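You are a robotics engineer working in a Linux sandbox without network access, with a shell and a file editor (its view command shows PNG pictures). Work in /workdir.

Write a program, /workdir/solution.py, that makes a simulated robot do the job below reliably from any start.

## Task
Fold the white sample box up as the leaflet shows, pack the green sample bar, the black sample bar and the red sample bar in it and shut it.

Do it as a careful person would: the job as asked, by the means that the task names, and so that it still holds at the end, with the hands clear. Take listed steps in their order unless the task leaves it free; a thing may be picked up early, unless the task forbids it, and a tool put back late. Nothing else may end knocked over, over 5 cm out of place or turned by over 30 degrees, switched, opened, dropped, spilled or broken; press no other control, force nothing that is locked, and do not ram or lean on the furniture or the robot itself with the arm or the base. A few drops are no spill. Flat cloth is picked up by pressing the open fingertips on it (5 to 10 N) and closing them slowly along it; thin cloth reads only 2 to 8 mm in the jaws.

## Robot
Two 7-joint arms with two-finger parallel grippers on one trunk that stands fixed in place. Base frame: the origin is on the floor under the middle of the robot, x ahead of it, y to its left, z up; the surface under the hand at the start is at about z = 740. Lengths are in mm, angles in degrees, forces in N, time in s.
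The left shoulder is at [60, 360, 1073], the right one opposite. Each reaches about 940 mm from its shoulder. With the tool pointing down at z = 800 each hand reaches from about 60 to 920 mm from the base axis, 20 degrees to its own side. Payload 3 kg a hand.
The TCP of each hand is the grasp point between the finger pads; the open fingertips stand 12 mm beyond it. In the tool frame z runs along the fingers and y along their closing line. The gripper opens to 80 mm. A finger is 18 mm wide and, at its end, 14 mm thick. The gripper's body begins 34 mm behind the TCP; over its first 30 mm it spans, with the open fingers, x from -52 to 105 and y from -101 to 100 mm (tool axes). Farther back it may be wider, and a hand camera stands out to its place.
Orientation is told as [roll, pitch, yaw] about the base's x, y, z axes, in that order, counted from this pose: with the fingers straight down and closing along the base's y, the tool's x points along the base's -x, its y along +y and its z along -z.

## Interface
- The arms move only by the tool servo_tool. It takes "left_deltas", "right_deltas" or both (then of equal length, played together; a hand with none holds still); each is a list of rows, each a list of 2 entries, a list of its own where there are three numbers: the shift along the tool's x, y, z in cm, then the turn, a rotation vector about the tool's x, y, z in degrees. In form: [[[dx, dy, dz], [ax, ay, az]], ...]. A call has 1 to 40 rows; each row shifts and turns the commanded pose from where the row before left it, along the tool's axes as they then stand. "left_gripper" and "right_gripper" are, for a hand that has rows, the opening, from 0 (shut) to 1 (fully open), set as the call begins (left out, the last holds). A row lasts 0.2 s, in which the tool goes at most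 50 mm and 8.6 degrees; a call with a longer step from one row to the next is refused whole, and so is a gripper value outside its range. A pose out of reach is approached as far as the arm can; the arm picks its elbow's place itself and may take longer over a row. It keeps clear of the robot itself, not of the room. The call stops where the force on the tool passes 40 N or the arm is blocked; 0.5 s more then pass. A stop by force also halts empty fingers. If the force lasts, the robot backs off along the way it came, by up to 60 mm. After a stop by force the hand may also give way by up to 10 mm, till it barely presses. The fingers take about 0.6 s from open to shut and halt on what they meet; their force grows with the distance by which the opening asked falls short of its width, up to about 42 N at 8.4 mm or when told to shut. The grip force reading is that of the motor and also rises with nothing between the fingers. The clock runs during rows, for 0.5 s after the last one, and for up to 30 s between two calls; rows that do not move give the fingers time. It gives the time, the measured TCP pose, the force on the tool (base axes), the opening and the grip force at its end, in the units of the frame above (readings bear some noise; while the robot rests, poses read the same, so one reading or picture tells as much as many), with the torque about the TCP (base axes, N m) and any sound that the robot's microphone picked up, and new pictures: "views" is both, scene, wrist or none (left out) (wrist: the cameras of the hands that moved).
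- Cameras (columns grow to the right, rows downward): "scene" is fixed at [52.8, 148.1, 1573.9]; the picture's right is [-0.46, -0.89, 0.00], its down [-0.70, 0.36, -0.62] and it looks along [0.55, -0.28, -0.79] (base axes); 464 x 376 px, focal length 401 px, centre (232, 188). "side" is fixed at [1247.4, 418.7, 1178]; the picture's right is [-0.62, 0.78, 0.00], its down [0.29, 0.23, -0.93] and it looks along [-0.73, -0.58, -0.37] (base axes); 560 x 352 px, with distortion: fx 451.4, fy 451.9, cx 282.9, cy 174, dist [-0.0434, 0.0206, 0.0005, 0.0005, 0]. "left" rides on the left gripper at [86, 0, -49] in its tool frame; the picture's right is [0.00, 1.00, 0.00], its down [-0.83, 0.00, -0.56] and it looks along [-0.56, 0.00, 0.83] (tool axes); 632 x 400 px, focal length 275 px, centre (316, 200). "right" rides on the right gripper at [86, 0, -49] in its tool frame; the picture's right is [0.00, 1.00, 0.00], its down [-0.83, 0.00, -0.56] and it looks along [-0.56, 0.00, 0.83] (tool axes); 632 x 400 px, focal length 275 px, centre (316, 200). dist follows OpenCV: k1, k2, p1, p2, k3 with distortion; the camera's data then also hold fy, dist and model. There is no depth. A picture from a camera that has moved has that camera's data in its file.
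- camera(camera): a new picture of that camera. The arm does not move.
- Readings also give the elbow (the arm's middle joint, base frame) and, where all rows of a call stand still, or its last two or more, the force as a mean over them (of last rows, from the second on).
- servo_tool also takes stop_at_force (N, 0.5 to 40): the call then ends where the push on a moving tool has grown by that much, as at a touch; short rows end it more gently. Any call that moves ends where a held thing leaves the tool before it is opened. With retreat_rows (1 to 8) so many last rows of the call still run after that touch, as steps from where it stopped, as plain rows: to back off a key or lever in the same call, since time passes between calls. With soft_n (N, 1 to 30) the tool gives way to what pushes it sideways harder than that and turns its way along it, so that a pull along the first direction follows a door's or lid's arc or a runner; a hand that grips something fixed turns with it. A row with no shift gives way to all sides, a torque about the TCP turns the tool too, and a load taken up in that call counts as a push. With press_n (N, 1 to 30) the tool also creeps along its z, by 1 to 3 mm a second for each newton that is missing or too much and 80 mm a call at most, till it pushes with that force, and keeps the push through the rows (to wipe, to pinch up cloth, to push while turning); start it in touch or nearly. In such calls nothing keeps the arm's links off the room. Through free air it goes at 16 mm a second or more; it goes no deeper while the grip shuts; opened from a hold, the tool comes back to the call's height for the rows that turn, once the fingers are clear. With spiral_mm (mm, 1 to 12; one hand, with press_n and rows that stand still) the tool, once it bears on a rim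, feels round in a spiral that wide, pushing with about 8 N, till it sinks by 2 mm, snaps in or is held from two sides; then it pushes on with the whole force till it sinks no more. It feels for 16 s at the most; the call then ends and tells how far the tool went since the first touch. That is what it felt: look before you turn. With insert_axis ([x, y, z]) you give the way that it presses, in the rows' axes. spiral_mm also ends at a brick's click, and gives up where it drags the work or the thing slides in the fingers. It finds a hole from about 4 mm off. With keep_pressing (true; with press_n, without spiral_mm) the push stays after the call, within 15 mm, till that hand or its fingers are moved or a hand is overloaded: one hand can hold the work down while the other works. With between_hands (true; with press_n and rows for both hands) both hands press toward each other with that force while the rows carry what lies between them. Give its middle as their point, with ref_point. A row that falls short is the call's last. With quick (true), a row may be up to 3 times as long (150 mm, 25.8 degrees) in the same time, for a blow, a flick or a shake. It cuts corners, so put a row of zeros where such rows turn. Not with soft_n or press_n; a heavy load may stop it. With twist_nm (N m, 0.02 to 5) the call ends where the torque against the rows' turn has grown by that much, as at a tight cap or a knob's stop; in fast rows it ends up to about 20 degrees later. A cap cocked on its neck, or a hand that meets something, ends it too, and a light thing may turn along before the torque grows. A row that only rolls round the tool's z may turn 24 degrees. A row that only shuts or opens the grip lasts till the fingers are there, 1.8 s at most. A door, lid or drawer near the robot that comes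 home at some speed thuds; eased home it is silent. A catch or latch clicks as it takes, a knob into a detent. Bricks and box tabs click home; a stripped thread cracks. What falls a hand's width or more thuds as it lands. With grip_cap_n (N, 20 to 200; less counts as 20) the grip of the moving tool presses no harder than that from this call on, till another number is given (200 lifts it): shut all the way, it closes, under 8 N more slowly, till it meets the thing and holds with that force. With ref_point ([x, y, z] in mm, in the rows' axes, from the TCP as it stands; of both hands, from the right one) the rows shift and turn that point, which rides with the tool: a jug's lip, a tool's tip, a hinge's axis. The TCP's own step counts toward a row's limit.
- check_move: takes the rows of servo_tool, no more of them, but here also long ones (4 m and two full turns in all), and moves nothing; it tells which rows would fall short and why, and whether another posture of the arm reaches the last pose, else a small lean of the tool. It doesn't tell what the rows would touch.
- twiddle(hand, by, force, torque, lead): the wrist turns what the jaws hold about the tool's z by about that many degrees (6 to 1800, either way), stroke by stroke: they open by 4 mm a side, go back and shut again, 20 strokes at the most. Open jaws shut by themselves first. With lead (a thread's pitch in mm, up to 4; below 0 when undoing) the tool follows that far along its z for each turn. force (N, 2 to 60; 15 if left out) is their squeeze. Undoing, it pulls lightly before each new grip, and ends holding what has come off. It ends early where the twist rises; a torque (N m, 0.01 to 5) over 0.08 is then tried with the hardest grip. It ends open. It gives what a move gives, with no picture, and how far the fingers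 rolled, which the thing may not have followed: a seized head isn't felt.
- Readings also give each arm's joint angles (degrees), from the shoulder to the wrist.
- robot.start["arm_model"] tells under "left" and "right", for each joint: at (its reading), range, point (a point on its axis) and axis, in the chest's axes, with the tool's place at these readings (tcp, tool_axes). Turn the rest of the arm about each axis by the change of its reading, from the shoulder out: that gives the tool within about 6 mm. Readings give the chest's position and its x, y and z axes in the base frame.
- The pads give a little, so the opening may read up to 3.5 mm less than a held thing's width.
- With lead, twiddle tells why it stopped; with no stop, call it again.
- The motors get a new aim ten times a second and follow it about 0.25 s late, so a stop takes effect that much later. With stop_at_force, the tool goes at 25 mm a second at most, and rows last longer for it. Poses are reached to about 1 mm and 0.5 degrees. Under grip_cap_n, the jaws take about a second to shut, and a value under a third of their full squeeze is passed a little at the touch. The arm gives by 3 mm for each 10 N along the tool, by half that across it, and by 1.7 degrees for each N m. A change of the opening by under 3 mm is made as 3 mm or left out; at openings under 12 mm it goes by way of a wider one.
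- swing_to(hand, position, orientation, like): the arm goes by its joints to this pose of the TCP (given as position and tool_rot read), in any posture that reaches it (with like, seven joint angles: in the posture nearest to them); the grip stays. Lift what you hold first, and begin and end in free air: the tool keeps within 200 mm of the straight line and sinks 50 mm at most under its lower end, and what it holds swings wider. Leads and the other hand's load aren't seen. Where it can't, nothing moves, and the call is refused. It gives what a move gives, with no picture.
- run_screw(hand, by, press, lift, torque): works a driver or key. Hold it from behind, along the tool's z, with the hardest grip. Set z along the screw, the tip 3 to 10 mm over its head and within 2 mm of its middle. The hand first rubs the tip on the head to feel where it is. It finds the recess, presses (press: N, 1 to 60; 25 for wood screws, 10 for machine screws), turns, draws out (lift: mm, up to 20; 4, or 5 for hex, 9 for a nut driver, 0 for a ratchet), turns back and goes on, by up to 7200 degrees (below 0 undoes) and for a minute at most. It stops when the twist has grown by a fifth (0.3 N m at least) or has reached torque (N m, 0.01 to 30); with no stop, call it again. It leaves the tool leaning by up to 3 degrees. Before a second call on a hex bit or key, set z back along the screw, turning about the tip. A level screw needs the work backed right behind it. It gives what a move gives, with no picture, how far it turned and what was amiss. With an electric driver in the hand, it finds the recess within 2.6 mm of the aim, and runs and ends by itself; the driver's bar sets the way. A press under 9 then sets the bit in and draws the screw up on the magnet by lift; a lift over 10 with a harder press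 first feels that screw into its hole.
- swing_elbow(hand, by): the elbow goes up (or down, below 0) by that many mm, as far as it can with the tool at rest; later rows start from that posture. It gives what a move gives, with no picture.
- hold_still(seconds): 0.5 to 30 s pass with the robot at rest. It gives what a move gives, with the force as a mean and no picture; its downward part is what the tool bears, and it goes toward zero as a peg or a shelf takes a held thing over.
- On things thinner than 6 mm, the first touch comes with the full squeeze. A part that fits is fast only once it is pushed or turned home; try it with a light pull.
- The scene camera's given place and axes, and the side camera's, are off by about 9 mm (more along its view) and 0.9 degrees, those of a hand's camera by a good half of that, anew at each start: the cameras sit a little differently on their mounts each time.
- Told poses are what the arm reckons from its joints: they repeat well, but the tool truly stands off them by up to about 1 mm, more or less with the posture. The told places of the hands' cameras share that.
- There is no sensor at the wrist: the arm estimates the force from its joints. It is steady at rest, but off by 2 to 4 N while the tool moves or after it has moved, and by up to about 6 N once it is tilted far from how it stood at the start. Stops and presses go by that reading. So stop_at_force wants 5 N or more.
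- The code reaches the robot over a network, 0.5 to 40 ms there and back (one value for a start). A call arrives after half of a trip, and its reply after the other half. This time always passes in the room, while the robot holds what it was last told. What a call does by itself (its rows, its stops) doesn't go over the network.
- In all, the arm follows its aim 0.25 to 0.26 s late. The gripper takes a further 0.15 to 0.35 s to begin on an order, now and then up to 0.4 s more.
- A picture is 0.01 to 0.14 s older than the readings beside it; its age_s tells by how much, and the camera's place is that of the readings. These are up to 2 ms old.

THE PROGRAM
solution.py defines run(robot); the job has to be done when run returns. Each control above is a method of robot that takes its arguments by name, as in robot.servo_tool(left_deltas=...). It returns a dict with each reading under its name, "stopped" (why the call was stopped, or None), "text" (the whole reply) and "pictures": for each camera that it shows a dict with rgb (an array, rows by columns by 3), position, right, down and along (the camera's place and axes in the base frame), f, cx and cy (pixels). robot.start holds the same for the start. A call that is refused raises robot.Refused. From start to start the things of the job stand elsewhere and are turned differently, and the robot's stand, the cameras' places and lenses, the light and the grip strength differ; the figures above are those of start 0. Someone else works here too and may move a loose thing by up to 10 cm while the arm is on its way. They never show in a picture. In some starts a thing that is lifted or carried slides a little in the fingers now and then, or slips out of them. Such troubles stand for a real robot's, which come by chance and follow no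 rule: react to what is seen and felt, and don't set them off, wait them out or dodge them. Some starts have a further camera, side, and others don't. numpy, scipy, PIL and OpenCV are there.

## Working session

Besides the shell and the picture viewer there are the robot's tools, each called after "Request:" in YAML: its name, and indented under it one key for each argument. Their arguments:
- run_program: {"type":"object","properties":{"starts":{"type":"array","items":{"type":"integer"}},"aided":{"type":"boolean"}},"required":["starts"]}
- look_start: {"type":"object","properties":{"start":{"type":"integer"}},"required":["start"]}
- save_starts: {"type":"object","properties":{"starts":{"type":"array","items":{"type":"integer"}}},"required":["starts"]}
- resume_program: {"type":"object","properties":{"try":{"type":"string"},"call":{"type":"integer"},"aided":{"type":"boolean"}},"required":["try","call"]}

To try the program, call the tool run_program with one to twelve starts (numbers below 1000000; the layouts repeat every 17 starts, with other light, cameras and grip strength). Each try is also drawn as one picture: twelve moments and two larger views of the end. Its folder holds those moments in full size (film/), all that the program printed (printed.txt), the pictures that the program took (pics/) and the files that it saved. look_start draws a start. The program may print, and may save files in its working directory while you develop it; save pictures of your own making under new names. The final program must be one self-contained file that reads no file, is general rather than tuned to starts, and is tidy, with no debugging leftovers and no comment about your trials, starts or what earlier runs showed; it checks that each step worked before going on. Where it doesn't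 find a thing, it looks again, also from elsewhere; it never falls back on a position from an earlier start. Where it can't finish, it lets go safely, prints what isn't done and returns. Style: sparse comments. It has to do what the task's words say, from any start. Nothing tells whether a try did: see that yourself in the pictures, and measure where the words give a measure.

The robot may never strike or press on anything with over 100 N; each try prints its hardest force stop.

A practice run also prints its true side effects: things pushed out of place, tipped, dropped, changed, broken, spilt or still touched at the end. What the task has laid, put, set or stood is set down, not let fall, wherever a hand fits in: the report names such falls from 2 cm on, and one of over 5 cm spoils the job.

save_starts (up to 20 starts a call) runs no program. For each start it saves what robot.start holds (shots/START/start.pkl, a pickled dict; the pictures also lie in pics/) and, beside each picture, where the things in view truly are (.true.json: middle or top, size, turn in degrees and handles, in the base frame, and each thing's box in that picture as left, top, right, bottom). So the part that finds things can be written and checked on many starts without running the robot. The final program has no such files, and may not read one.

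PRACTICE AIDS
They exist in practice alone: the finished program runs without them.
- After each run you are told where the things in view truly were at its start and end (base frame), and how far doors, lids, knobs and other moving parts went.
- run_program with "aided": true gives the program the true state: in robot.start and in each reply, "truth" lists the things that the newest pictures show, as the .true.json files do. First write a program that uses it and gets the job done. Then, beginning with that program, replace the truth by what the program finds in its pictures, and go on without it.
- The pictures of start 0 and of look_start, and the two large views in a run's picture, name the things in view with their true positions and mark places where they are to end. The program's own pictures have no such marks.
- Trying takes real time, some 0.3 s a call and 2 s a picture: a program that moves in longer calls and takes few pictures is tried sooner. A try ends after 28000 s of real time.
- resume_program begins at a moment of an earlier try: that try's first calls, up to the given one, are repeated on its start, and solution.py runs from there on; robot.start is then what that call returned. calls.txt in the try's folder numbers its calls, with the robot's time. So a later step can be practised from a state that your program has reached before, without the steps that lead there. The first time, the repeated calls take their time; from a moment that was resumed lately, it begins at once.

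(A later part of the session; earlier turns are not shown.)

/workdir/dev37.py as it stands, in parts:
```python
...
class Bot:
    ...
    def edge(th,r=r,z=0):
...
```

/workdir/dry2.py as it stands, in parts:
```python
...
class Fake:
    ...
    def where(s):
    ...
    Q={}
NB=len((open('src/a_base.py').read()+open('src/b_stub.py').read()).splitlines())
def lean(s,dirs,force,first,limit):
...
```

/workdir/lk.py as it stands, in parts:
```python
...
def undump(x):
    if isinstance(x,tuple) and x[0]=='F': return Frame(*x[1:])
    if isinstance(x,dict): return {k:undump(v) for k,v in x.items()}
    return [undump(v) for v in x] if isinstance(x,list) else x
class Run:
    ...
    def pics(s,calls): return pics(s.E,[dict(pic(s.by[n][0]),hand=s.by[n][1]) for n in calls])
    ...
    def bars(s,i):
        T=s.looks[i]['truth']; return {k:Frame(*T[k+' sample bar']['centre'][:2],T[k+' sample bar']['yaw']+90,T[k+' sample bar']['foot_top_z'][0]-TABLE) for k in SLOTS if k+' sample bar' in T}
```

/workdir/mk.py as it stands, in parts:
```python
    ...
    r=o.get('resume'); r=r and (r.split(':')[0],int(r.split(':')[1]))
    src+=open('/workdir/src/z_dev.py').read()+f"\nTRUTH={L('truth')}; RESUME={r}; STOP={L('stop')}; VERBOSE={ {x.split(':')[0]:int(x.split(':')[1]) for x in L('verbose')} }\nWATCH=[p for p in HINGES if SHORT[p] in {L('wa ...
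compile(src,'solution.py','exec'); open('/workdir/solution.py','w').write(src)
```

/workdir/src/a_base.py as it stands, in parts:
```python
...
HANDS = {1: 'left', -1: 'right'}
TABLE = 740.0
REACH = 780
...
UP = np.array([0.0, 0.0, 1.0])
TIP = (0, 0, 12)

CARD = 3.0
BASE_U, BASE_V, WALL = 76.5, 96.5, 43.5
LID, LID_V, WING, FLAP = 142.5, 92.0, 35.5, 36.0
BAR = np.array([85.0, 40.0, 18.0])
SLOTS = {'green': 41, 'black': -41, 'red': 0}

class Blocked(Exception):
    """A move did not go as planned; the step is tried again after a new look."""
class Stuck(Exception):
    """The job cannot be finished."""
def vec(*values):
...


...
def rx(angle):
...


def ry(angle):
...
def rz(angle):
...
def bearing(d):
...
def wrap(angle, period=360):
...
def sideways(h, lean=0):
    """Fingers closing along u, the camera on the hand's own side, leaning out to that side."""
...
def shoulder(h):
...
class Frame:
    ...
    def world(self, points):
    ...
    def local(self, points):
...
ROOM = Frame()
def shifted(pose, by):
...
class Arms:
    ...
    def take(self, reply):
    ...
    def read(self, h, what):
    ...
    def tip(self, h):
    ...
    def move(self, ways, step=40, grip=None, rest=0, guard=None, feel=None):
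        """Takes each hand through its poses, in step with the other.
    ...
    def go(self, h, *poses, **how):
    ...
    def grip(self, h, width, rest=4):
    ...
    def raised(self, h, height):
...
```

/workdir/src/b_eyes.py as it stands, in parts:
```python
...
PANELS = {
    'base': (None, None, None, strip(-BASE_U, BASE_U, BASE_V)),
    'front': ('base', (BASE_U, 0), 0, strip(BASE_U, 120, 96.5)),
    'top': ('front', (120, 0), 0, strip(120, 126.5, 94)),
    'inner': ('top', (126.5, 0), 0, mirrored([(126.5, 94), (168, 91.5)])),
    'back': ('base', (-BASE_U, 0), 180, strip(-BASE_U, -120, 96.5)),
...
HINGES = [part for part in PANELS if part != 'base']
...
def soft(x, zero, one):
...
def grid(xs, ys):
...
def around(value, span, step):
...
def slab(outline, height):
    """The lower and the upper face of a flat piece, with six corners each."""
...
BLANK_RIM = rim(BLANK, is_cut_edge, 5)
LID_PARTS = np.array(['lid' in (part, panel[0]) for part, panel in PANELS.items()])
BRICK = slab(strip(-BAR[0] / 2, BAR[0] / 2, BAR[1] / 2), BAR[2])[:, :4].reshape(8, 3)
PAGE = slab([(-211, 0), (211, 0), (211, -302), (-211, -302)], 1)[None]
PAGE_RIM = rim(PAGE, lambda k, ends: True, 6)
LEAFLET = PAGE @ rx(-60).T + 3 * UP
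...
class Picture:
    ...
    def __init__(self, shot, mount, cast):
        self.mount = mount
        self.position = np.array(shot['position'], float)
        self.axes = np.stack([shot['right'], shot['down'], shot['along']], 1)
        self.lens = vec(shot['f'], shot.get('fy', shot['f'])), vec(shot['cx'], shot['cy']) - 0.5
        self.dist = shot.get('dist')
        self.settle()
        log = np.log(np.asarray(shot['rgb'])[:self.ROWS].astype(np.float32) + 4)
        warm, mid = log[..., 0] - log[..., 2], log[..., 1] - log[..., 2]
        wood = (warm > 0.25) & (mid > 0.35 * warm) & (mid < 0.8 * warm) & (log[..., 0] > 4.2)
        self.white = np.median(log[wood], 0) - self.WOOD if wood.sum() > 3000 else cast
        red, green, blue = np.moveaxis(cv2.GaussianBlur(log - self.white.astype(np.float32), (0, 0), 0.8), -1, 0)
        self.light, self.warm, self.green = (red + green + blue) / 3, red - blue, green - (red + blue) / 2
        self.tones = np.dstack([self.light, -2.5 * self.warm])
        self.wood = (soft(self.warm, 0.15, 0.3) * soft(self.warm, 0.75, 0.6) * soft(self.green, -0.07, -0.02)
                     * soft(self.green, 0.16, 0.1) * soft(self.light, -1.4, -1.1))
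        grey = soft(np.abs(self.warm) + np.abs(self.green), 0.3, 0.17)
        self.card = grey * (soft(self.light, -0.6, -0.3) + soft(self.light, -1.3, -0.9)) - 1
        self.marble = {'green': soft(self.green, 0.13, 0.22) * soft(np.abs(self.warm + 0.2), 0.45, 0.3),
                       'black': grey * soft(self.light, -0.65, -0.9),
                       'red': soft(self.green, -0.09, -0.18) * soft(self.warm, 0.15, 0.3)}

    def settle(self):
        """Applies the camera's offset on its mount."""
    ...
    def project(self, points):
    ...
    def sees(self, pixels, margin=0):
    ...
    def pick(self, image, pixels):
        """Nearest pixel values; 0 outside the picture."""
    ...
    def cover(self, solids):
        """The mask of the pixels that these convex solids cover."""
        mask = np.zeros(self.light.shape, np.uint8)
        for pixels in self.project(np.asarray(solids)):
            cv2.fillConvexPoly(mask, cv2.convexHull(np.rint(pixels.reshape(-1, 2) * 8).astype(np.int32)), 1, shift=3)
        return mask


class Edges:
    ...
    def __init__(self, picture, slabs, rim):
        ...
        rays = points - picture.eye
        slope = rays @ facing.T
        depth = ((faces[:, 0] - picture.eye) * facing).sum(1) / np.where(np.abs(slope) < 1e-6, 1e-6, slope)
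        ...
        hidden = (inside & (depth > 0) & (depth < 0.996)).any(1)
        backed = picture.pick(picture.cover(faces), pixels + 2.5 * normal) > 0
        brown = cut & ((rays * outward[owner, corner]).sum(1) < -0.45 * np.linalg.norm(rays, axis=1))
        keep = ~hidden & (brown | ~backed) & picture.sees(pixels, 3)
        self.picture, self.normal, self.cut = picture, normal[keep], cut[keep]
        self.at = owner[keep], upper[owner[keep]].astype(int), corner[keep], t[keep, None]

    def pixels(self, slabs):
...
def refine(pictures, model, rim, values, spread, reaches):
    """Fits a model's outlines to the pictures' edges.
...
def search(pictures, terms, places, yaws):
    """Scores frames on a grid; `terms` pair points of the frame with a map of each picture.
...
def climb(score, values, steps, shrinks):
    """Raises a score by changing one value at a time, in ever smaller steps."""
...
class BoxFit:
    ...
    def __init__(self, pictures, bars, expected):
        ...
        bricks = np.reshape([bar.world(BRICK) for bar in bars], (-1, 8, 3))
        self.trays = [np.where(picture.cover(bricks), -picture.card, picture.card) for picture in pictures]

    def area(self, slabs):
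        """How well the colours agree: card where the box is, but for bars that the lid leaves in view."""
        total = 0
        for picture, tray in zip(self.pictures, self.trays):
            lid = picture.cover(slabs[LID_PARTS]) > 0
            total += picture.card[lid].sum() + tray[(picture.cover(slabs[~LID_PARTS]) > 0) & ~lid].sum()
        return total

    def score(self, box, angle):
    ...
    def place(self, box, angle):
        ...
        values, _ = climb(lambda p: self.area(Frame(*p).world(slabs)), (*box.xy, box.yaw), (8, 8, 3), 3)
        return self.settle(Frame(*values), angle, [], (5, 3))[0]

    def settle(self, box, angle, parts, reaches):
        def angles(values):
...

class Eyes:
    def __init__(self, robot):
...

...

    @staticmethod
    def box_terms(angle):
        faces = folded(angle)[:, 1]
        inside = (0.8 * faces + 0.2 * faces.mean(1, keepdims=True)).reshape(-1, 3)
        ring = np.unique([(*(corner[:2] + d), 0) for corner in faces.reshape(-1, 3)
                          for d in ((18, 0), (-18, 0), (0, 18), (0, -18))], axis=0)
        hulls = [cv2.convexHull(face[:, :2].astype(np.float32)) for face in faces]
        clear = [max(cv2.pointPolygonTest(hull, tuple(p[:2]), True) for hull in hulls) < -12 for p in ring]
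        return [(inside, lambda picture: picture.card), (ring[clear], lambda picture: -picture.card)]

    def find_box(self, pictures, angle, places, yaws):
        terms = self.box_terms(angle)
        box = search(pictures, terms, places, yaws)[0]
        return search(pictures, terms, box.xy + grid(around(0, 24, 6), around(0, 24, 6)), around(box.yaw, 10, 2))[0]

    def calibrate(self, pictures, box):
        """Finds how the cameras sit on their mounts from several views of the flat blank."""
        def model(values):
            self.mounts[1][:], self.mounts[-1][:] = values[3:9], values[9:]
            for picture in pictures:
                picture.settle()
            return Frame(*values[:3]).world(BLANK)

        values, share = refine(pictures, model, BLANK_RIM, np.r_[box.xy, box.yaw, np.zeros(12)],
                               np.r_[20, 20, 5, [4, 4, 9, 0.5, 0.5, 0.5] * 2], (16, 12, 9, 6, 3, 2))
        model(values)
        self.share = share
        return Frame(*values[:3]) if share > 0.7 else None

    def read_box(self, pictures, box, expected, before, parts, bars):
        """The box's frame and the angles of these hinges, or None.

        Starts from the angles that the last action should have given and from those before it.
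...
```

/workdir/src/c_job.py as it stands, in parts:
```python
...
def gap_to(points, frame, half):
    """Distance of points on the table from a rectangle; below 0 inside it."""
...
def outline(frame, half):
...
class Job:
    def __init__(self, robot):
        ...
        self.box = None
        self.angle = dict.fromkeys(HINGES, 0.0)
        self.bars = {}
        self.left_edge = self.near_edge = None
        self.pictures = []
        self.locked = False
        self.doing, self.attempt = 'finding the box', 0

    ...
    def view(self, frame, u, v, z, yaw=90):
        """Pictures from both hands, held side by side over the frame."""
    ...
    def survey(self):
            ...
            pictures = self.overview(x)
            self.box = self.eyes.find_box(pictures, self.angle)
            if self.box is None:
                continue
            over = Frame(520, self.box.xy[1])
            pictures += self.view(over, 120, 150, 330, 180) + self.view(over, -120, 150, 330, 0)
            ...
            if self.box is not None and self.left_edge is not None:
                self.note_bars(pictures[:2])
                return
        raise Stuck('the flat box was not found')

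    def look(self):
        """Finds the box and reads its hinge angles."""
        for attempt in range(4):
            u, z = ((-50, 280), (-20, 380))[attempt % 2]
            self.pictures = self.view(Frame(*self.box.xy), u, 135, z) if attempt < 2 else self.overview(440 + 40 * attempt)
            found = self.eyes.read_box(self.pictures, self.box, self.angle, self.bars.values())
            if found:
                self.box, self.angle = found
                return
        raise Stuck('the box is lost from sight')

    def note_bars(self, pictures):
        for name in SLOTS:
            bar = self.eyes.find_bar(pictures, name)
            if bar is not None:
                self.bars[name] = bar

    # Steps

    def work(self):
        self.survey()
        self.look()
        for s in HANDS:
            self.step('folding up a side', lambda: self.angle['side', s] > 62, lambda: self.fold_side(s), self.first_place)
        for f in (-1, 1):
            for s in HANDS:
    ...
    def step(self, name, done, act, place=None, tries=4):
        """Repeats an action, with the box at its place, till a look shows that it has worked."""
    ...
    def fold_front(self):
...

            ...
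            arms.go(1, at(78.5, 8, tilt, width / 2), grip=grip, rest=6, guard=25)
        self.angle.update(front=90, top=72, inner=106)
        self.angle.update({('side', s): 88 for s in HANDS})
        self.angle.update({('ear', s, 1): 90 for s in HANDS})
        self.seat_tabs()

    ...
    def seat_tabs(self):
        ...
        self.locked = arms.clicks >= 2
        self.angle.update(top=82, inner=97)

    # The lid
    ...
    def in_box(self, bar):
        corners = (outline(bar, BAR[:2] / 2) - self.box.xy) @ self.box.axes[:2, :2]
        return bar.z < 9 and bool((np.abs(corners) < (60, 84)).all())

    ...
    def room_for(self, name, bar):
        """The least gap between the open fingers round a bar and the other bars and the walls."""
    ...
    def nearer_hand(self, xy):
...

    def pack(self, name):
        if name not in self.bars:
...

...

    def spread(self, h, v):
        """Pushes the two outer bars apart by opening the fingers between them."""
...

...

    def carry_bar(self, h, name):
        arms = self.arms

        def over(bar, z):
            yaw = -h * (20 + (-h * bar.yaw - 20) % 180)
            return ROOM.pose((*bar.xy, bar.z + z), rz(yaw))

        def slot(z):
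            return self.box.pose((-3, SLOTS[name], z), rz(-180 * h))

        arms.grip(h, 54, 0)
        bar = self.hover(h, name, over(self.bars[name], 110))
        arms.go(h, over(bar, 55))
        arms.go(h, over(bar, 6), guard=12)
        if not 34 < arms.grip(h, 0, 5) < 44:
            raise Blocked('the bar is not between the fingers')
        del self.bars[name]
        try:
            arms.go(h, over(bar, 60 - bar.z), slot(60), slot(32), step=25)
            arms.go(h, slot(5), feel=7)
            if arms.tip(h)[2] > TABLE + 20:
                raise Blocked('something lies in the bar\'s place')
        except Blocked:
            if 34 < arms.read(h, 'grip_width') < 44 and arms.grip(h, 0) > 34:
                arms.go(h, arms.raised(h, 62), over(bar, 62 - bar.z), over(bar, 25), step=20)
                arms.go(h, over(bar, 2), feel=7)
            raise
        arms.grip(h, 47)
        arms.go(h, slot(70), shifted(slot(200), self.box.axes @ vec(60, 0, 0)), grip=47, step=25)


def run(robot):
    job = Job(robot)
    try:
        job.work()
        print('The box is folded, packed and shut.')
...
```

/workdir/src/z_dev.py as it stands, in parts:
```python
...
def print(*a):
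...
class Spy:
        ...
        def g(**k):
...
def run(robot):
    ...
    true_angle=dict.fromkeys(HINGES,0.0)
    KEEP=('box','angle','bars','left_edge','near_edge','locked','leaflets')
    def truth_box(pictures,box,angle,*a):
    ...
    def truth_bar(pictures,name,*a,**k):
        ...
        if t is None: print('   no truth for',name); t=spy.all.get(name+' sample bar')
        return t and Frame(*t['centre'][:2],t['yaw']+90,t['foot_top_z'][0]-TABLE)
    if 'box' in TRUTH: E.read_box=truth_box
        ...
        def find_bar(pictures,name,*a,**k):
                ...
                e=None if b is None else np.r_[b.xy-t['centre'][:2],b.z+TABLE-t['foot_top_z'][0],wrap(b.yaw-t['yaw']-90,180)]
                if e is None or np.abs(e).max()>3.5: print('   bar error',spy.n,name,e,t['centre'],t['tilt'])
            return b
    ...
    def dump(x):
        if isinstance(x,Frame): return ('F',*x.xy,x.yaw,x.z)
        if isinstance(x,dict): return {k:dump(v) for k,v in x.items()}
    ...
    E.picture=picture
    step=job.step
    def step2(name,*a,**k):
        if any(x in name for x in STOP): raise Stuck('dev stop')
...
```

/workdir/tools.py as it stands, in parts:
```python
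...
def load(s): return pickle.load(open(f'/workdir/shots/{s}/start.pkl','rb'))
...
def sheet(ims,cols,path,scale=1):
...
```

```bash
cd /workdir && python - <<'EOF'
p='src/b_eyes.py'; s=open(p).read()
def rep(a,b):
    global s
    assert s.count(a)==1,(a,s.count(a)); s=s.replace(a,b)
rep("""        self.card = grey * (soft(self.light, -0.6, -0.3) + soft(self.light, -1.3, -0.9)) - 1
""","""        self.card = (grey * (soft(self.light, -0.6, -0.3) - 0.3 * soft(self.light, -0.9, -1.3))
                     - (1 - grey) * (0.3 + 0.7 * soft(self.light, -0.95, -0.6)))
""")
rep("""        self.trays = [np.where(picture.cover(bricks), -picture.card, picture.card) for picture in pictures]
""","""        self.bases = [np.where(picture.cover(bricks), -picture.card, picture.card) for picture in pictures]
""")
rep("""but for bars that the lid leaves in view.\"\"\"
        total = 0
        for picture, tray in zip(self.pictures, self.trays):
            lid = picture.cover(slabs[LID_PARTS]) > 0
            total += picture.card[lid].sum() + tray[(picture.cover(slabs[~LID_PARTS]) > 0) & ~lid].sum()
""","""but for the bars that lie in view on its base.\"\"\"
        total = 0
        for picture, base in zip(self.pictures, self.bases):
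            others = picture.cover(slabs[1:])
            total += picture.card[others].sum() + base[picture.cover(slabs[:1]) & ~others].sum()
""")
rep("1, shift=3)\n        return mask\n","1, shift=3)\n        return mask > 0\n")
rep("pixels + 2.5 * normal) > 0","pixels + 2.5 * normal)")
rep("LID_PARTS = np.array(['lid' in (part, panel[0]) for part, panel in PANELS.items()])\n","")
rep("""        return self.settle(Frame(*values), angle, [], (5, 3))[0]
""","""        frames = [self.settle(frame, angle, [], (5, 3))[0] for frame in (box, Frame(*values))]
        return max(frames, key=lambda frame: self.score(frame, angle))
""")
open(p,'w').write(s)
p='src/c_job.py'; s=open(p).read()
rep("""            self.box = self.eyes.find_box(pictures, self.angle)
            if self.box is None:
                continue
""","""            self.box = self.eyes.find_box(pictures, self.angle, grid(range(380, 780, 20), range(-400, 200, 20)), range(-90, 91, 8))
""")
rep("""            found = self.eyes.read_box(self.pictures, self.box, self.angle, self.bars.values())
            if found:
                self.box, self.angle = found
""","""            found = self.eyes.read_box(self.pictures, self.box, self.angle, self.seen, loose, packed)
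            if found:
                self.box, self.seen = found
                self.angle = dict(self.seen)
""")
rep("""reads its hinge angles.\"\"\"
""","""reads its hinge angles.\"\"\"
        loose = [part for part in HINGES if not (self.locked and part in LOCKED)]
        packed = [bar for bar in self.bars.values() if self.in_box(bar)]
""")
rep("""        self.angle = dict.fromkeys(HINGES, 0.0)
""","""        self.seen = dict.fromkeys(HINGES, 0.0)
        self.angle = dict(self.seen)
""")
rep("""        self.angle.update(front=90, top=72, inner=106)
        self.angle.update({('side', s): 88 for s in HANDS})
        self.angle.update({('ear', s, 1): 90 for s in HANDS})
""","""        self.angle.update(LOCKED, top=72, inner=106)
""")
rep("""        self.angle.update(top=82, inner=97)
""","""        self.angle.update(LOCKED)
""")
open(p,'w').write(s)
p='src/a_base.py'; s=open(p).read()
rep("SLOTS = {","LOCKED = {'front': 89.5, 'top': 81, 'inner': 98, ('side', 1): 89, ('side', -1): 89, ('ear', 1, 1): 90, ('ear', -1, 1): 90}\nSLOTS = {")
open(p,'w').write(s)
p='src/z_dev.py'; s=open(p).read()
rep("KEEP=('box','angle',","KEEP=('box','angle','seen',")
open(p,'w').write(s)
EOF
N=5 python t3.py 041_start13 039_start1 041_start12 041_start9 039_start7;  OMP_NUM_THREADS=1 python t2.py
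```

```text
== 041_start13 mean [0.45, -0.04, 0.14, 0.9, 3.65] sd [0.3 0.4 0.2]
27 g the lid [ 0.9 -0.1 -0.1] 0.87 lf100+26 be+92-8 be-90-6
28 g the lid [-0.  -0.3 -0. ] 0.97 w+87-11 w-87-11 (2)
== 039_start1 mean [1.08, -0.25, -0.1, 0.89, 3.55] sd [0.3 0.3 0.1]
28 g the lid [ 0.9 -0.1 -0.1] 0.90 w+87-11 w-87-9 (1)
== 041_start12 mean [0.54, 0.31, -0.14, 0.89, 7.01] sd [0.3 0.3 0.1]
4 up a side [ 0.6  0.4 -0.1] 0.83 s-78-13 (1)
== 041_start9 mean [1.09, 0.19, -0.16, 0.92, 4.12] sd [0.3 0.4 0.1]
27 g the lid [ 0.6  0.2 -0.2] 0.91 w+87-12 w-87-9 (1)
== 039_start7 mean [0.79, 0.45, 0.33, 0.93, 3.74] sd [0.3 0.3 0.1]
32 g the lid [0.3 0.1 0.3] 0.93 lf100+11
33 g the lid [0.5 0.3 0.2] 0.88 w+87-9 w-87-9 (2)
1 [ 9. -2.] [ 0.6 -0.2] -0.2 0.95 0.6 | [ 0.9 -0.1] -0.2 1.6 0.93 2.5
12 [7. 4.] [0.1 0.4] -0.2 0.95 0.5 | [0.4 0.5] -0.2 2.0 0.95 2.6
7 [-2. -2.] [ 1.5 -0.1] 0.2 0.96 0.6 | [1.3 0. ] 0.2 3.4 0.95 2.7
9 [8. 6.] [1.7 0.7] -0.0 0.97 0.5 | [1.4 0.4] 0.0 3.0 0.96 2.6
3 [-5.  2.] [-0.3 -0.1] 0.0 0.96 0.5 | [-0.1 -0.1] 0.0 1.7 0.93 2.7
15 [4. 4.] [ 1.  -0.9] -0.1 0.96 0.5 | [ 0.9 -0.5] -0.2 2.3 0.96 2.6
```

```bash
cd /workdir && python - <<'EOF'
p='src/b_eyes.py'; s=open(p).read()
def rep(a,b):
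    global s
    assert s.count(a)==1,(a,s.count(a)); s=s.replace(a,b)
rep("""        keep = ~hidden & (brown | ~backed) & picture.sees(pixels, 3)
        self.picture, self.normal, self.cut = picture, normal[keep], cut[keep]
        self.at = owner[keep], upper[owner[keep]].astype(int), corner[keep], t[keep, None]
""","""        shown = ~hidden & picture.sees(pixels, 3)

        # A cut edge shows as a brown strip; with card behind it, its far side is an edge too.
        near, far = np.flatnonzero(shown & (brown | ~backed)), np.flatnonzero(shown & brown & backed)
        keep = np.r_[near, far]
        self.picture, self.normal, self.cut = picture, np.r_[normal[near], -normal[far]], cut[keep]
        self.at = owner[keep], np.r_[upper[owner[near]], ~upper[owner[far]]].astype(int), corner[keep], t[keep, None]
""")
open(p,'w').write(s)
EOF
N=5 python t3.py 041_start13 039_start1 041_start12 041_start9 039_start7
cat > t4.py <<'EOF'
from lk import *
ims=[]
for name in ('039_start1','039_start7','041_start13','041_start9'):
    r=Run(name); looks={n for l in r.looks for n,_ in l['shots']}
    hv=[n for n,h,d,T in r.shots[6:] if n not in looks]
    for n in hv[:2]+hv[-1:]: ims.append(r.pics([n])[0].rgb[:330,50:582])
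sheet(ims,3,'v/a.png',.75)
EOF
python t4.py
```

```text
== 041_start13 mean [0.46, -0.09, 0.14, 0.89, 3.91] sd [0.3 0.3 0.2]
27 g the lid [ 0.9 -0.1 -0. ] 0.83 lf100+16 be+92-8 be-90-6
28 g the lid [ 0.1 -0.4 -0. ] 0.88 w+87-11 w-87-10 (2)
== 039_start1 mean [1.05, -0.29, -0.09, 0.89, 3.78] sd [0.2 0.3 0.1]
27 g the lid [ 1.5  0.3 -0.1] 0.88 lid77-6 lf100+8
28 g the lid [ 1.  -0.1 -0.1] 0.86 w+87-11 w-87-9 (2)
== 041_start12 mean [0.54, 0.32, -0.14, 0.9, 6.33] sd [0.3 0.3 0.1]
 (0)
== 041_start9 mean [1.08, 0.19, -0.17, 0.91, 3.79] sd [0.3 0.4 0.1]
27 g the lid [ 0.7  0.3 -0.1] 0.79 w+87-12 w-87-10 (1)
== 039_start7 mean [0.78, 0.33, 0.32, 0.93, 3.97] sd [0.3 0.3 0.1]
32 g the lid [ 0.4 -0.1  0.3] 0.90 lf100+12
33 g the lid [0.7 0.2 0.2] 0.86 w+87-10 w-87-9 (2)
```

View /workdir/v/a.png

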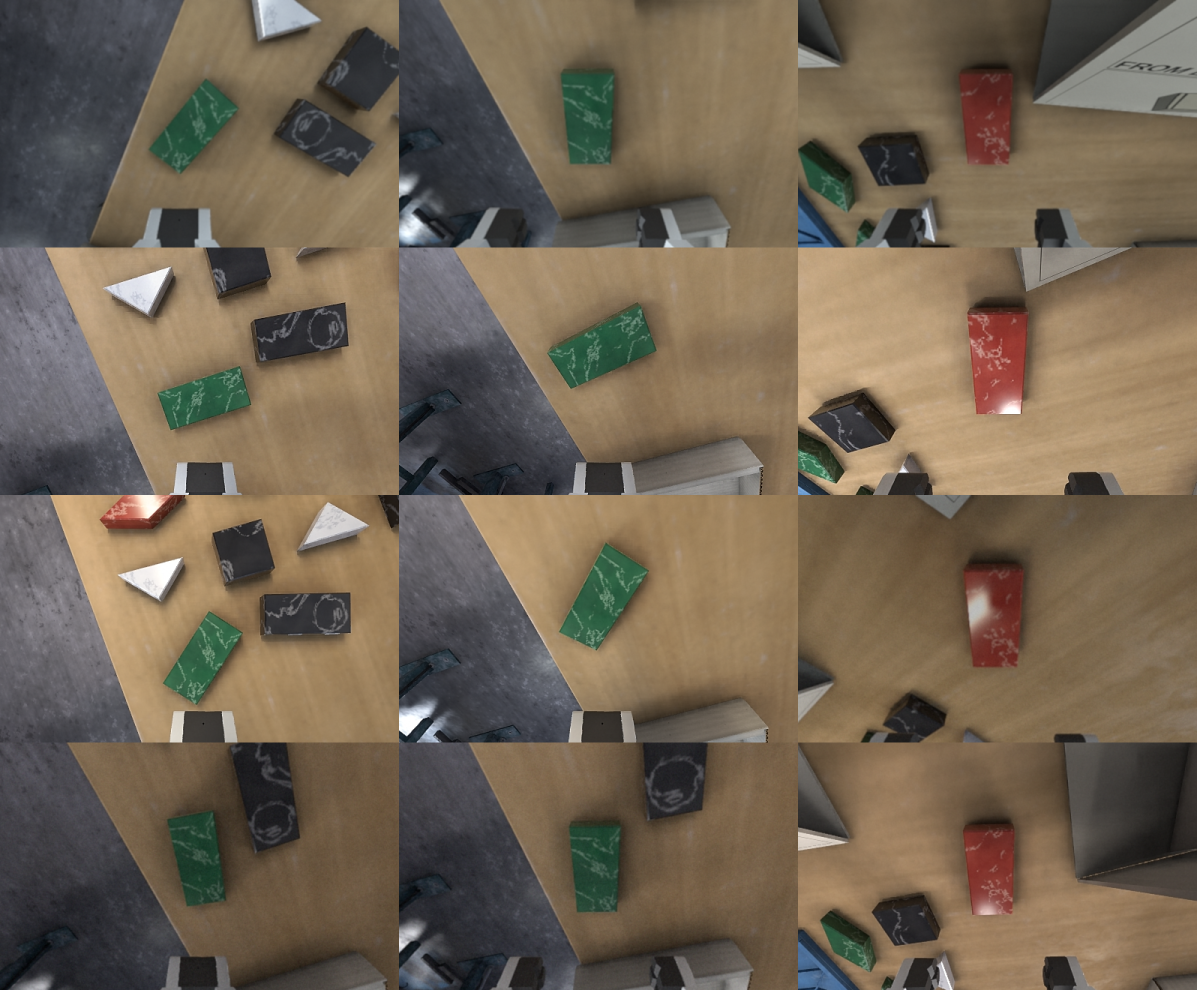

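```bash
cd /workdir && python - <<'EOF'
from vt import *
ims=[]
for s in (1,7,3):
    o,T=pickle.load(open(f'runs/038_start{s}/survey.pkl','rb')); ims+=[o[4][0]['rgb'][:300],o[1][1]['rgb'][:300]]
sheet(ims,2,'v/a.png',.85)
EOF
```

```text
(no output)
```

View /workdir/v/a.png

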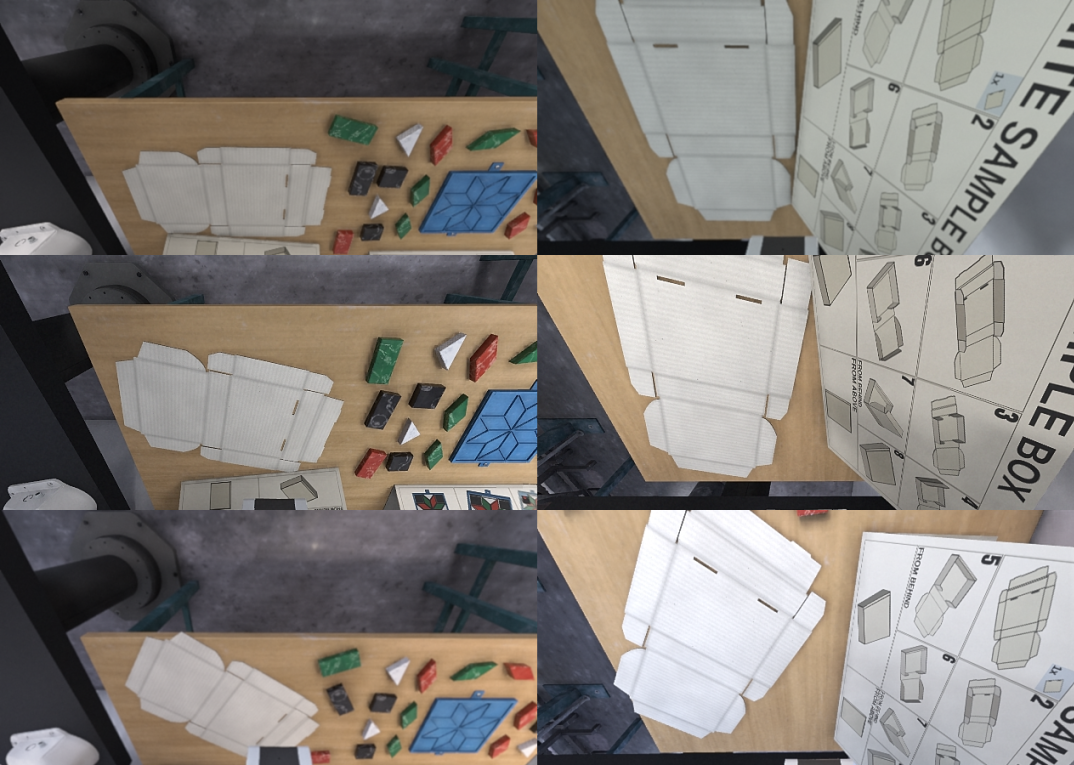

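```bash
cd /workdir && python - <<'EOF'
p='src/b_eyes.py'; s=open(p).read()
def rep(a,b):
    global s
    assert s.count(a)==1,(a,s.count(a)); s=s.replace(a,b)
rep("grey * soft(self.light, -0.65, -0.9),","grey * soft(self.light, -0.75, -1.0),")
rep("PAGE = slab(","HALO = (BRICK - 9 * UP) * (1 + 10 / BAR) + 9 * UP\nPAGE = slab(")
rep("class Eyes:",'''class Bar(Frame):
    """The frame of a bar's underside; xy is under its middle, and z is 0 when it lies on the table."""

    def __init__(self, x, y, yaw, z=0.0, roll=0.0, pitch=0.0):
        super().__init__(x, y, yaw, z)
        self.values = vec(x, y, yaw, z, roll, pitch)
        self.axes = self.axes @ ry(pitch) @ rx(roll)
        self.origin = self.origin + BAR[2] / 2 * (UP - self.axes[:, 2])
        self.level = z < 9 and max(abs(roll), abs(pitch)) < 8


class BarFit:
    """Fits a bar of one colour to the pictures in which it lies in full view."""

    def __init__(self, pictures, name, guess):
        self.views = [(picture, picture.marble[name].astype(np.float32), (picture.marble[name] - picture.wood).astype(np.float32))
                      for picture in pictures if picture.sees(picture.project(guess.world(BRICK[4:])), -2).all()]

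    def means(self, bar):
        """Evidence for the bar on its top and round it, and the amount of its colour round it."""
        rows = []
        for picture, colour, evidence in self.views:
            top, body, halo = (picture.cover([bar.world(solid)]) for solid in (BRICK[4:], BRICK, HALO))
            top, ring = top.view(np.uint8), (halo & ~body).view(np.uint8)
            rows.append([cv2.mean(evidence, top)[0], cv2.mean(evidence, ring)[0], cv2.mean(colour, ring)[0]])
        return np.mean(rows, 0)

    def fit(self, guess, steps):
        free = np.flatnonzero(steps)

        def bar(values):
            full = guess.values.copy()
            full[free] = values
            return Bar(*full)

        values, score = climb(lambda values: self.means(bar(values)) @ (1, -0.6, 0), guess.values[free], np.take(steps, free), 4)
        return score, bar(values)

    def best(self, guess):
        """The fitted bar and a rating from 0 to 1. Its height and tilt need two views."""
        if not self.views:
            return 0, None
        if len(self.views) == 1:
            _, bar = self.fit(guess, (4, 4, 6, 0, 0, 0))
        else:
            score, bar = self.fit(guess, (4, 4, 6, 4, 0, 0))
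            if bar.z > 7:
                starts = [Bar(*bar.values[:4], *tilt) for tilt in ((0, 25), (0, -25), (25, 0), (-25, 0))]
                tilted = max((self.fit(start, (4, 4, 6, 4, 8, 8)) for start in starts), key=lambda fit: fit[0])
                bar = tilted[1] if tilted[0] > score + 0.03 else bar
        return self.means(bar) @ (1, 0, -1), bar


class Eyes:''')
s+='''    @staticmethod
    def find_leaflets(pictures):
        """The leaflets on either side of the bars; each frame lies under the middle of one's lower edge."""
        leaflets = []
        for end, xs in ((1, range(600, 900, 6)), (-1, range(800, 1100, 6))):
            page = [(x, 9) for x in range(-120, 0, 14)] + [(-7, z) for z in (20, 35, 50, 70, 90)]
            table = [(x, 10) for x in range(-120, 20, 14)] + [(14, y) for y in (0, -10, -20)]
            terms = [(np.array([(end * x, -0.58 * z, z + 3) for x, z in page]), lambda picture: picture.card),
                     (np.array([(end * x, y, 0) for x, y in table]), lambda picture: -picture.card)]
            corner = search(pictures, terms, grid(xs, range(-560, -150, 6)), range(-20, 21, 4))[0]
            values, share = refine(pictures, lambda p: Frame(*p).world(LEAFLET), PAGE_RIM,
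                                   (*corner.world((-211 * end, 0, 0))[:2], corner.yaw), vec(9, 9, 3), (6, 3, 2))
            Eyes.log = getattr(Eyes, 'log', []) + [(Frame(*values).world((211 * end, 0, 0))[:2], round(values[2]), round(share, 2))]
            if share > 0.3:
                leaflets.append(Frame(*values))
        return leaflets

    def find_bar(self, pictures, name, places, like):
        """The bar of this colour at one of the places, or None; `like` gives its likely height and tilt."""
        middles = np.c_[places, np.full(len(places), TABLE + like.z + BAR[2])]
        places = places[np.max([picture.pick(picture.marble[name], picture.project(middles)) for picture in pictures], 0) > 0.5]
        if not len(places):
            return None
        top = np.c_[grid((-38, -30, -10, 10, 30, 38), (-15, 0, 15)), np.full(18, like.z + BAR[2])]
        ring = np.c_[np.r_[grid((-30, 0, 30), (-33, 33)), grid((-56, 56), (-10, 10))], np.full(10, like.z + 12)]
        terms = [(top, lambda picture: picture.marble[name] - picture.wood), (ring, lambda picture: -0.6 * picture.marble[name])]
        guesses = [Bar(*frame.xy, like.yaw + wrap(frame.yaw - like.yaw, 180), *like.values[3:])
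                   for frame in search(pictures, terms, places, range(0, 180, 10))]
        self.fits = [BarFit(pictures, name, guess).best(guess) for guess in guesses]
        rating, bar = max(self.fits, key=lambda fit: fit[0])
        return bar if rating > 0.5 else None
'''
rep("        self.share = share\n        return (box, angle) if share > 0.6 else None\n\n","        self.share = share\n        return (box, angle) if share > 0.6 else None\n\n")
open(p,'w').write(s)

p='src/c_job.py'; s=open(p).read()
rep("""    def note_bars(self, pictures):
        for name in SLOTS:
            bar = self.eyes.find_bar(pictures, name)
            if bar is not None:
                self.bars[name] = bar
""","""    def note_bars(self, pictures):
        places = grid(range(350, 1050, 6), range(-560, self.left_edge, 6))
        for name in SLOTS:
            bar = self.eyes.find_bar(pictures, name, places, Bar(0, 0, 0))
            if bar is not None:
                self.bars[name] = bar
            elif name in self.bars and self.in_box(self.bars[name]):
                del self.bars[name]

    def scan_bars(self, x=660):
        pictures = self.view(Frame(x, self.left_edge - 230), 0, 150, 380, 0)
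        self.note_bars(pictures)
        return pictures
""")
rep("                self.note_bars(pictures[:2])\n","                self.scan_bars()\n")
rep("""        for name in SLOTS:
            self.step(f'packing""","""        self.leaflets = self.eyes.find_leaflets(self.scan_bars())
        self.look()
        for name in SLOTS:
            self.step(f'packing""")
rep("        self.bars = {}\n","        self.bars = {}\n        self.crowded = set()\n        self.leaflets = []\n")
rep("return bar.z < 9 and bool(","return bar.level and bool(")
a=s.index("    def pack(self, name):"); b=s.index("    def spread(self")
s=s[:a]+'''    def clearance(self, pose):
        """How far the hand's body keeps from the leaflets and from what lies on the table, up to 25 mm."""
        points = pose[0] + HAND @ pose[1].T
        gaps = [25, points[:, 2].min() - TABLE - 10]
        for leaflet in self.leaflets:
            x, y, z = (leaflet.local(points) @ rx(-60)).T
            gaps.append(np.linalg.norm(np.maximum([np.abs(x) - 211, -y - 302, z], 0), axis=0).min())
        return min(gaps)

    def grasp(self, h, bar):
        """The hand's turn, in the bar's frame, for gripping it across its width."""
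        yaw = -h * bar.yaw + h * bearing(bar.xy - shoulder(h))
        turns = [(rz(half), wrap(yaw + half - 70) + 70) for half in (0, 180)]
        return max(((turn, self.clearance(bar.pose((0, 0, 6), turn)) - abs(at - 110) / 40) for turn, at in turns if -75 < at < 212),
                   key=lambda option: option[1])

    def pack(self, name):
        for x in (660, 540, 740):
            if name not in self.bars:
                self.scan_bars(x)
        if name not in self.bars:
            raise Blocked('the bar is not to be seen')
        bar = self.bars[name]
        h, distance = self.nearer_hand(bar.xy)
        outer = [self.box.local(self.bars[key].origin)[1] for key in SLOTS if SLOTS[key] and key in self.bars]
        if SLOTS[name] == 0 and len(outer) == 2 and min(map(abs, outer)) < 56 and self.room_for(name, Bar(*self.box.xy, 0)) < 40:
            self.spread(h, np.mean(outer))
        elif bar.level and (distance > REACH or name in self.crowded or self.room_for(name, bar) < 2
                            or self.grasp(h, bar)[1] < 12):
            self.slide_bar(h, name)
        else:
            self.carry_bar(h, name)

    def stand_by(self, h):
        return Frame(*self.box.xy).pose((-30, 250 * h, 330), sideways(h))

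    def hover(self, h, name, pose):
        """Moves over a bar and looks again, as it may have been moved. Returns the bar and the picture."""
        arms, before = self.arms, self.bars.pop(name)
        arms.move({h: [arms.raised(h, 200), shifted(pose, 70 * UP), pose], -h: [self.stand_by(-h)]}, rest=1)
        picture = self.eyes.picture(h)
        bar = self.eyes.find_bar([picture], name, before.xy + grid(around(0, 120, 5), around(0, 120, 5)), before)
        if bar is None:
            raise Blocked('the bar is no longer there')
        self.bars[name] = bar
        if np.linalg.norm(bar.xy - before.xy) > 12 or abs(wrap(bar.yaw - before.yaw, 180)) > 12:
            raise Blocked('the bar has moved')
        return bar, picture

    def slide_bar(self, h, name):
        """Draws a bar to a spot where it can be gripped, with a fingertip on its top."""
        def pose(xy, z, twist=0, lean=0):
            d = xy - shoulder(h)
            tilt = np.clip((np.linalg.norm(d) - 755) / 2.8, 0, 42)
            return ROOM.pose((*xy, z + 9), rz(bearing(d)) @ rx(-lean) @ ry(-tilt) @ rz(h * (twist - 180)), (0, 0, 3))

        def stance(places):
            return max(grid((0, -25, 25, 50, 75), (0, 10, 20)),
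                       key=lambda how: min(self.clearance(pose(xy, top, *how)) for xy in places) - np.abs(how) @ (0.03, 0.2))

        arms, bar = self.arms, self.bars[name]
        top = bar.z + BAR[2]
        arms.grip(h, 0, 0)
        bar, picture = self.hover(h, name, pose(bar.xy + (shoulder(h) - bar.xy) * 0.03, 120, *stance([bar.xy])))
        by = self.free_spot(name, bar, picture) - bar.xy
        way = bar.xy + by * (4 / np.linalg.norm(by) + np.linspace(0, 1, int(np.linalg.norm(by) / 8) + 2)[:, None])
        how = stance(way)
        arms.go(h, pose(way[0], top + 100, *how), pose(way[0], top + 30, *how), step=25)
        arms.go(h, pose(way[0], top + 8, *how), guard=12)
        if not arms.go(h, pose(way[0], top - 8, *how), step=2, feel=6):
            raise Blocked('no bar under the finger')
        z = (arms.aim[h][0] + arms.aim[h][1][:, 2] * 3)[2] - TABLE - 9 - 2
        self.bars[name] = Bar(*(bar.xy + by), bar.yaw, bar.z)
        self.crowded.discard(name)
        arms.go(h, *[pose(xy, z, *how) for xy in way], rest=1)

    def free_spot(self, name, bar, picture):
        """The nearest spot within reach that has room for the hand and a clear way to it."""
        others = [other for key, other in self.bars.items() if key != name]
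        inside = gap_to(bar.xy, self.box, (BASE_U, BASE_V)) < 0
        clutter = (1 - picture.wood) * ~picture.cover([bar.world(HALO)]) * (not inside)
        best, least = None, np.inf
        for by in grid(range(-220, 61, 10), range(-120, 121, 10)):
            there = Bar(*(bar.xy + by), bar.yaw, bar.z)
            h, distance = self.nearer_hand(there.xy)
            if distance > REACH - 18 or np.linalg.norm(by) < (35 if name in self.crowded else 10):
                continue
            way = np.vstack([outline(bar, BAR[:2] / 2 + 2) + by * t for t in np.linspace(0.2, 1, 5)])
            swept = np.vstack([way, outline(there, (10, 42))])
            rub = (sum(max(0, 2 - gap_to(way, other, BAR[:2] / 2).min()) for other in others)
                   + picture.pick(clutter, picture.project(np.c_[swept, np.full(len(swept), TABLE + 4)])).sum() / 2
                   + max(0, way[:, 1].max() + 5 - self.left_edge) * (not inside))
            tight = max(0, 8 - self.room_for(name, there)) + max(0, 20 - self.grasp(h, there)[1])
            cost = np.linalg.norm(by) + 10 * rub + 30 * tight
            if cost < least:
                best, least = there.xy, cost
        if best is None:
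            raise Stuck('the bar is out of reach')
        return best

'''+s[b:]
a=s.index("    def carry_bar("); b=s.index("def run(robot)")
s=s[:a]+'''    def carry_bar(self, h, name):
        def over(z):
            return bar.pose((0, 0, z), turn)

        def slot(z):
            return self.box.pose((-3, SLOTS[name], z), rz(-180 * h))

        arms, bar = self.arms, self.bars[name]
        turn, _ = self.grasp(h, bar)
        arms.grip(h, 54, 0)
        bar, _ = self.hover(h, name, over(110))
        arms.go(h, over(55))
        self.crowded.add(name)
        arms.go(h, over(6), guard=12)
        self.crowded.discard(name)
        if not 34 < arms.grip(h, 0, 5) < 44:
            raise Blocked('the bar is not between the fingers')
        del self.bars[name]
        high = 60 if bar.level else 85
        lifted = shifted(over(6), UP * (high - 6 - bar.z))
        try:
            arms.go(h, lifted, slot(high), slot(32), step=25)
            arms.go(h, slot(5), feel=7)
            if arms.tip(h)[2] > TABLE + 20:
                raise Blocked('something lies in the bar\\'s place')
        except Blocked:
            if 34 < arms.read(h, 'grip_width') < 44 and arms.grip(h, 0) > 34:
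                arms.go(h, arms.raised(h, high), lifted, shifted(over(6), 20 * UP), step=20)
                arms.go(h, over(2), feel=7)
            raise
        arms.grip(h, 47)
        arms.go(h, slot(70), shifted(slot(200), self.box.axes @ vec(60, 0, 0)), grip=47, step=25)


'''+s[b:]
rep(" and self.room_for(name, Bar(*self.box.xy, 0)) < 40:"," and not near_box:")
rep("        if SLOTS[name] == 0 and len(outer)","        near_box = gap_to(bar.xy, self.box, (BASE_U, BASE_V)) < 0\n        if SLOTS[name] == 0 and len(outer)")
open(p,'w').write(s)
p='src/a_base.py'; s=open(p).read()
rep("TIP = (0, 0, 12)\n","""TIP = (0, 0, 12)
HAND = np.array([(x, y, z) for x in (-22, 22) for y in np.linspace(-102, 102, 7) for z in (-34, -110)]
                + [(x, y, z) for x in (-52, 70, 112) for y in (-20, 20) for z in (-45, -88)])  # body and camera
""")
open(p,'w').write(s)
p='src/z_dev.py'; s=open(p).read()
rep("return t and Frame(*t['centre'][:2],t['yaw']+90,t['foot_top_z'][0]-TABLE)","return t and Bar(*t['centre'][:2],a[1].yaw+wrap(t['yaw']+90-a[1].yaw,180),t['foot_top_z'][0]-TABLE)")
rep("if isinstance(x,Frame): return ('F'","if isinstance(x,Bar): return ('B',*x.values)\n        if isinstance(x,Frame): return ('F'")
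rep("        if isinstance(x,tuple) and x[0]=='F': return Frame(*x[1:])","        if isinstance(x,tuple): return (Frame if x[0]=='F' else Bar)(*x[1:])")
rep("if e is None or np.abs(e).max()>3.5:","if (e is not None and np.abs(e).max()>3.5) or (e is None and (len(pictures)==1 or t['centre'][0]<job.box.xy[0]+170)):")
rep("    step=job.step\n","    fl=E.find_leaflets\n    def find_leaflets(P):\n        Eyes.log=[]; L=fl(P); l=spy.all.get('sample box leaflet'); l=l and Frame(*l['centre'][:2],l['yaw']+180); print('   leaflets',Eyes.log,l and (l.world((211,96.5,0))[:2],round(wrap(l.yaw)))); return L\n    E.find_leaflets=find_leaflets\n    step=job.step\n")
open(p,'w').write(s)
p='lk.py'; s=open(p).read()
rep("    if isinstance(x,tuple) and x[0]=='F': return Frame(*x[1:])","    if isinstance(x,tuple): return (Frame if x[0]=='F' else Bar)(*x[1:])")
rep("return {k:Frame(*T[k","return {k:Bar(*T[k")
open(p,'w').write(s)
EOF
cat > t5.py <<'EOF'
"find_bar on saved pictures: python t5.py runs"
import os; os.environ['OMP_NUM_THREADS']='1'; os.environ['OPENBLAS_NUM_THREADS']='1'
from lk import *
import sys; cv2.setNumThreads(1)
from multiprocessing import Pool
def one(name):
    r=Run(name); E=r.E; out=[]; stat={1:[],2:[]}; left=r.looks[0]['state']['left_edge']; rat=[]; t0=time.time()
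    A=r.pics([n for n,*_ in r.shots[:6]]); t=r.look(0)[3]; [m.fill(0) for m in E.mounts.values()]; E.calibrate(A,t)
    S=r.shots[6:]; i=0; box={n:l for l in r.looks for n,_ in l['shots']}; prevT={}
    while i<len(S):
        two=i+1<len(S) and S[i+1][0]==S[i][0]+1; g=S[i:i+1+two]; i+=1+two; n,h,doing,T=g[-1]; prevT.update(T)
        if two and n in box and 'bar' not in doing: continue
        P=r.pics([x[0] for x in g])
        for k in SLOTS:
            if not two and k not in doing: continue
            tb=prevT.get(k+' sample bar')
            if tb is None: continue
            tb=Bar(*tb['centre'][:2],tb['yaw']+90,tb['centre'][2]-749); E.fits=[]
            b=E.find_bar(P,k,grid(range(350,1050,6),range(-560,left,6)),Bar(0,0,0)) if two else E.find_bar(P,k,tb.xy+3+grid(around(0,120,5),around(0,120,5)),tb)
            vis=len(BarFit(P,k,tb).views); R_=sorted([round(float(f[0]),2) for f in E.fits])[::-1]
            if b is None:
                if vis: out.append(f'{n} {k} MISSED views{vis} {R_} at {tb.values[:4]}')
                elif R_: rat.append((1,R_[0]))
                continue
            e=np.r_[b.xy-tb.xy,b.z-tb.z,wrap(b.yaw-tb.yaw,180)]
            if np.abs(e).max()>3.5 or not b.level: out.append(f'{n} {k} views{vis} {e} {b.values[4:]} {R_} at {tb.values[:4]}')
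            else: stat[len(P)].append(e); rat.append((R_[0],max([f[0] for f in E.fits if f[1] and np.linalg.norm(f[1].xy-b.xy)>30],default=0)))
    rat=np.array(rat)
    return f'== {name} '+' '.join(f'{np.mean(v,0)}+-{np.std(v,0)}' for v in stat.values() if v)+f' min true {rat[:,0].min():.2f} max false {rat[:,1].max():.2f} {time.time()-t0:.0f}s\n'+'\n'.join(out[:int(os.environ.get("N",6))])+f' ({len(out)})'
if __name__=='__main__':
    with Pool(2) as p: print('\n'.join(p.map(one,sys.argv[1:],1)))
EOF
python t5.py 041_start13 039_start1 041_start9 039_start7
```

```text
== 041_start13 [-0.8 -0.9  0.   0.2]+-[1.3 0.7 0.  0.4] [ 0.  -0.2 -2.8 -0.4]+-[0.4 0.6 0.6 0.3] min true 0.60 max false 0.48 8s
310 green views2 [-0.5 -0.5 -4.  -1.8] [0. 0.] [0.85, 0.84, 0.84, 0.82] at [540.  98.   1.   3.]
310 black views0 [-319.   189.     6.   -64.2] [60. -6.] [0.52, 0.37, 0.2, 0.0] at [887. -56. 251.   0.]
319 green views2 [ 0.   0.  -4.  -0.2] [0. 0.] [0.84, 0.84, 0.84, 0.83] at [540.  98.   1.   3.]
322 black MISSED views1 [0.47, 0.46, 0.0] at [808. -92. 249.   0.]
328 green views2 [-0.5  0.  -4.  -0.5] [0. 0.] [0.86, 0.86, 0.86, 0.85] at [540.  98.   1.   3.]
328 black views0 [-172.5  227.    30.5    2.2] [104. -43.] [0.57, 0.29, 0.22, 0.19] at [ 781. -111.  248.    0.] (11)
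== 039_start1 [-0.6 -0.9  0.   0.2]+-[1.  0.7 0.  0.5] [ 0.6 -1.2 -1.8 -1.1]+-[0.7 0.5 2.5 1. ] min true 0.60 max false 0.36 7s
295 green views2 [ 2.  -1.  -4.  -0.5] [0. 0.] [0.95, 0.0, 0.0, -0.02] at [757. -27. 166.   0.]
295 black MISSED views1 [0.39, 0.25, 0.13, 0.0] at [ 852. -123.   87.    0.]
308 green views2 [ 1.   0.  -5.  -0.8] [0. 0.] [0.89, 0.89, 0.89, 0.0] at [542.   0. 181.   3.]
308 black views1 [ 2.  -1.  -4.   2.8] [0. 0.] [0.59, 0.38, 0.32, 0.22] at [ 852. -123.   87.    0.]
317 green views2 [ 0.   0.  -4.5 -1.2] [0. 0.] [0.89, 0.89, 0.89, 0.0] at [542.   0. 181.   3.]
317 black views1 [-4.  -1.5  0.  -0.8] [0. 0.] [0.64, 0.49, 0.38, 0.22] at [ 813. -142.   86.    0.] (12)
== 041_start9 [0.9 0.  0.  0.1]+-[0.5 0.8 0.  0.5] [ 0.4 -0.2 -2.7 -0.6]+-[0.6 0.7 0.8 0.6] min true 0.68 max false 0.22 7s
326 green views2 [ 0.   0.  -4.5 -1.2] [0. 0.] [0.84, 0.83, 0.82, 0.0] at [539.  50. 180.   3.]
326 black views2 [ 2.5  0.  -4.  -2. ] [0. 0.] [0.74, 0.72, 0.3, 0.21] at [830. -33. 176.   0.]
335 green views2 [ 1.   0.  -5.  -0.5] [0. 0.] [0.82, 0.81, 0.8, 0.0] at [539.  50. 180.   3.]
335 black views2 [ 1.   0.  -4.  -0.5] [0. 0.] [0.76, 0.31, 0.25, 0.21] at [782. -52. 176.   0.]
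344 green views2 [ 1.   0.  -5.  -1.5] [0. 0.] [0.83, 0.82, 0.81, 0.0] at [539.  50. 180.   3.]
344 black views2 [ 2.   0.  -4.5  0.5] [0. 0.] [0.77, 0.32, 0.24, 0.21] at [761. -73. 175.   0.] (10)
== 039_start7 [ 0.6 -0.2  0.   0.2]+-[1.3 1.6 0.  0.5] [ 0.6  0.4 -1.5 -0.1]+-[0.2 0.8 1.8 1. ] min true 0.63 max false 0.57 21s
327 black views0 [-274.5   65.    26.5   10.8] [97.  4.] [0.59, 0.55, 0.22, 0.0] at [883. -52. 259.   0.]
336 black views0 [-268.5  161.5   11.5   13.2] [105.  16.] [0.53, 0.46, 0.2, 0.0] at [883. -52. 259.   0.]
349 black views0 [-274.   170.    30.    -2.2] [ 97. -32.] [0.56, 0.22, 0.14, 0.0] at [883. -52. 259.   0.]
363 green views2 [ 1.   0.  -4.5 -1.5] [0. 0.] [0.78, 0.77, 0.76, 0.0] at [542.  96. 180.   3.]
363 black views0 [-269.5  154.    17.5   13. ] [-98. -16.] [0.7, 0.62, 0.56, 0.27] at [883. -52. 259.   0.]
372 green views2 [ 1.  1. -5. -1.] [0. 0.] [0.78, 0.78, 0.78, 0.0] at [542.  96. 180.   3.] (18)
```

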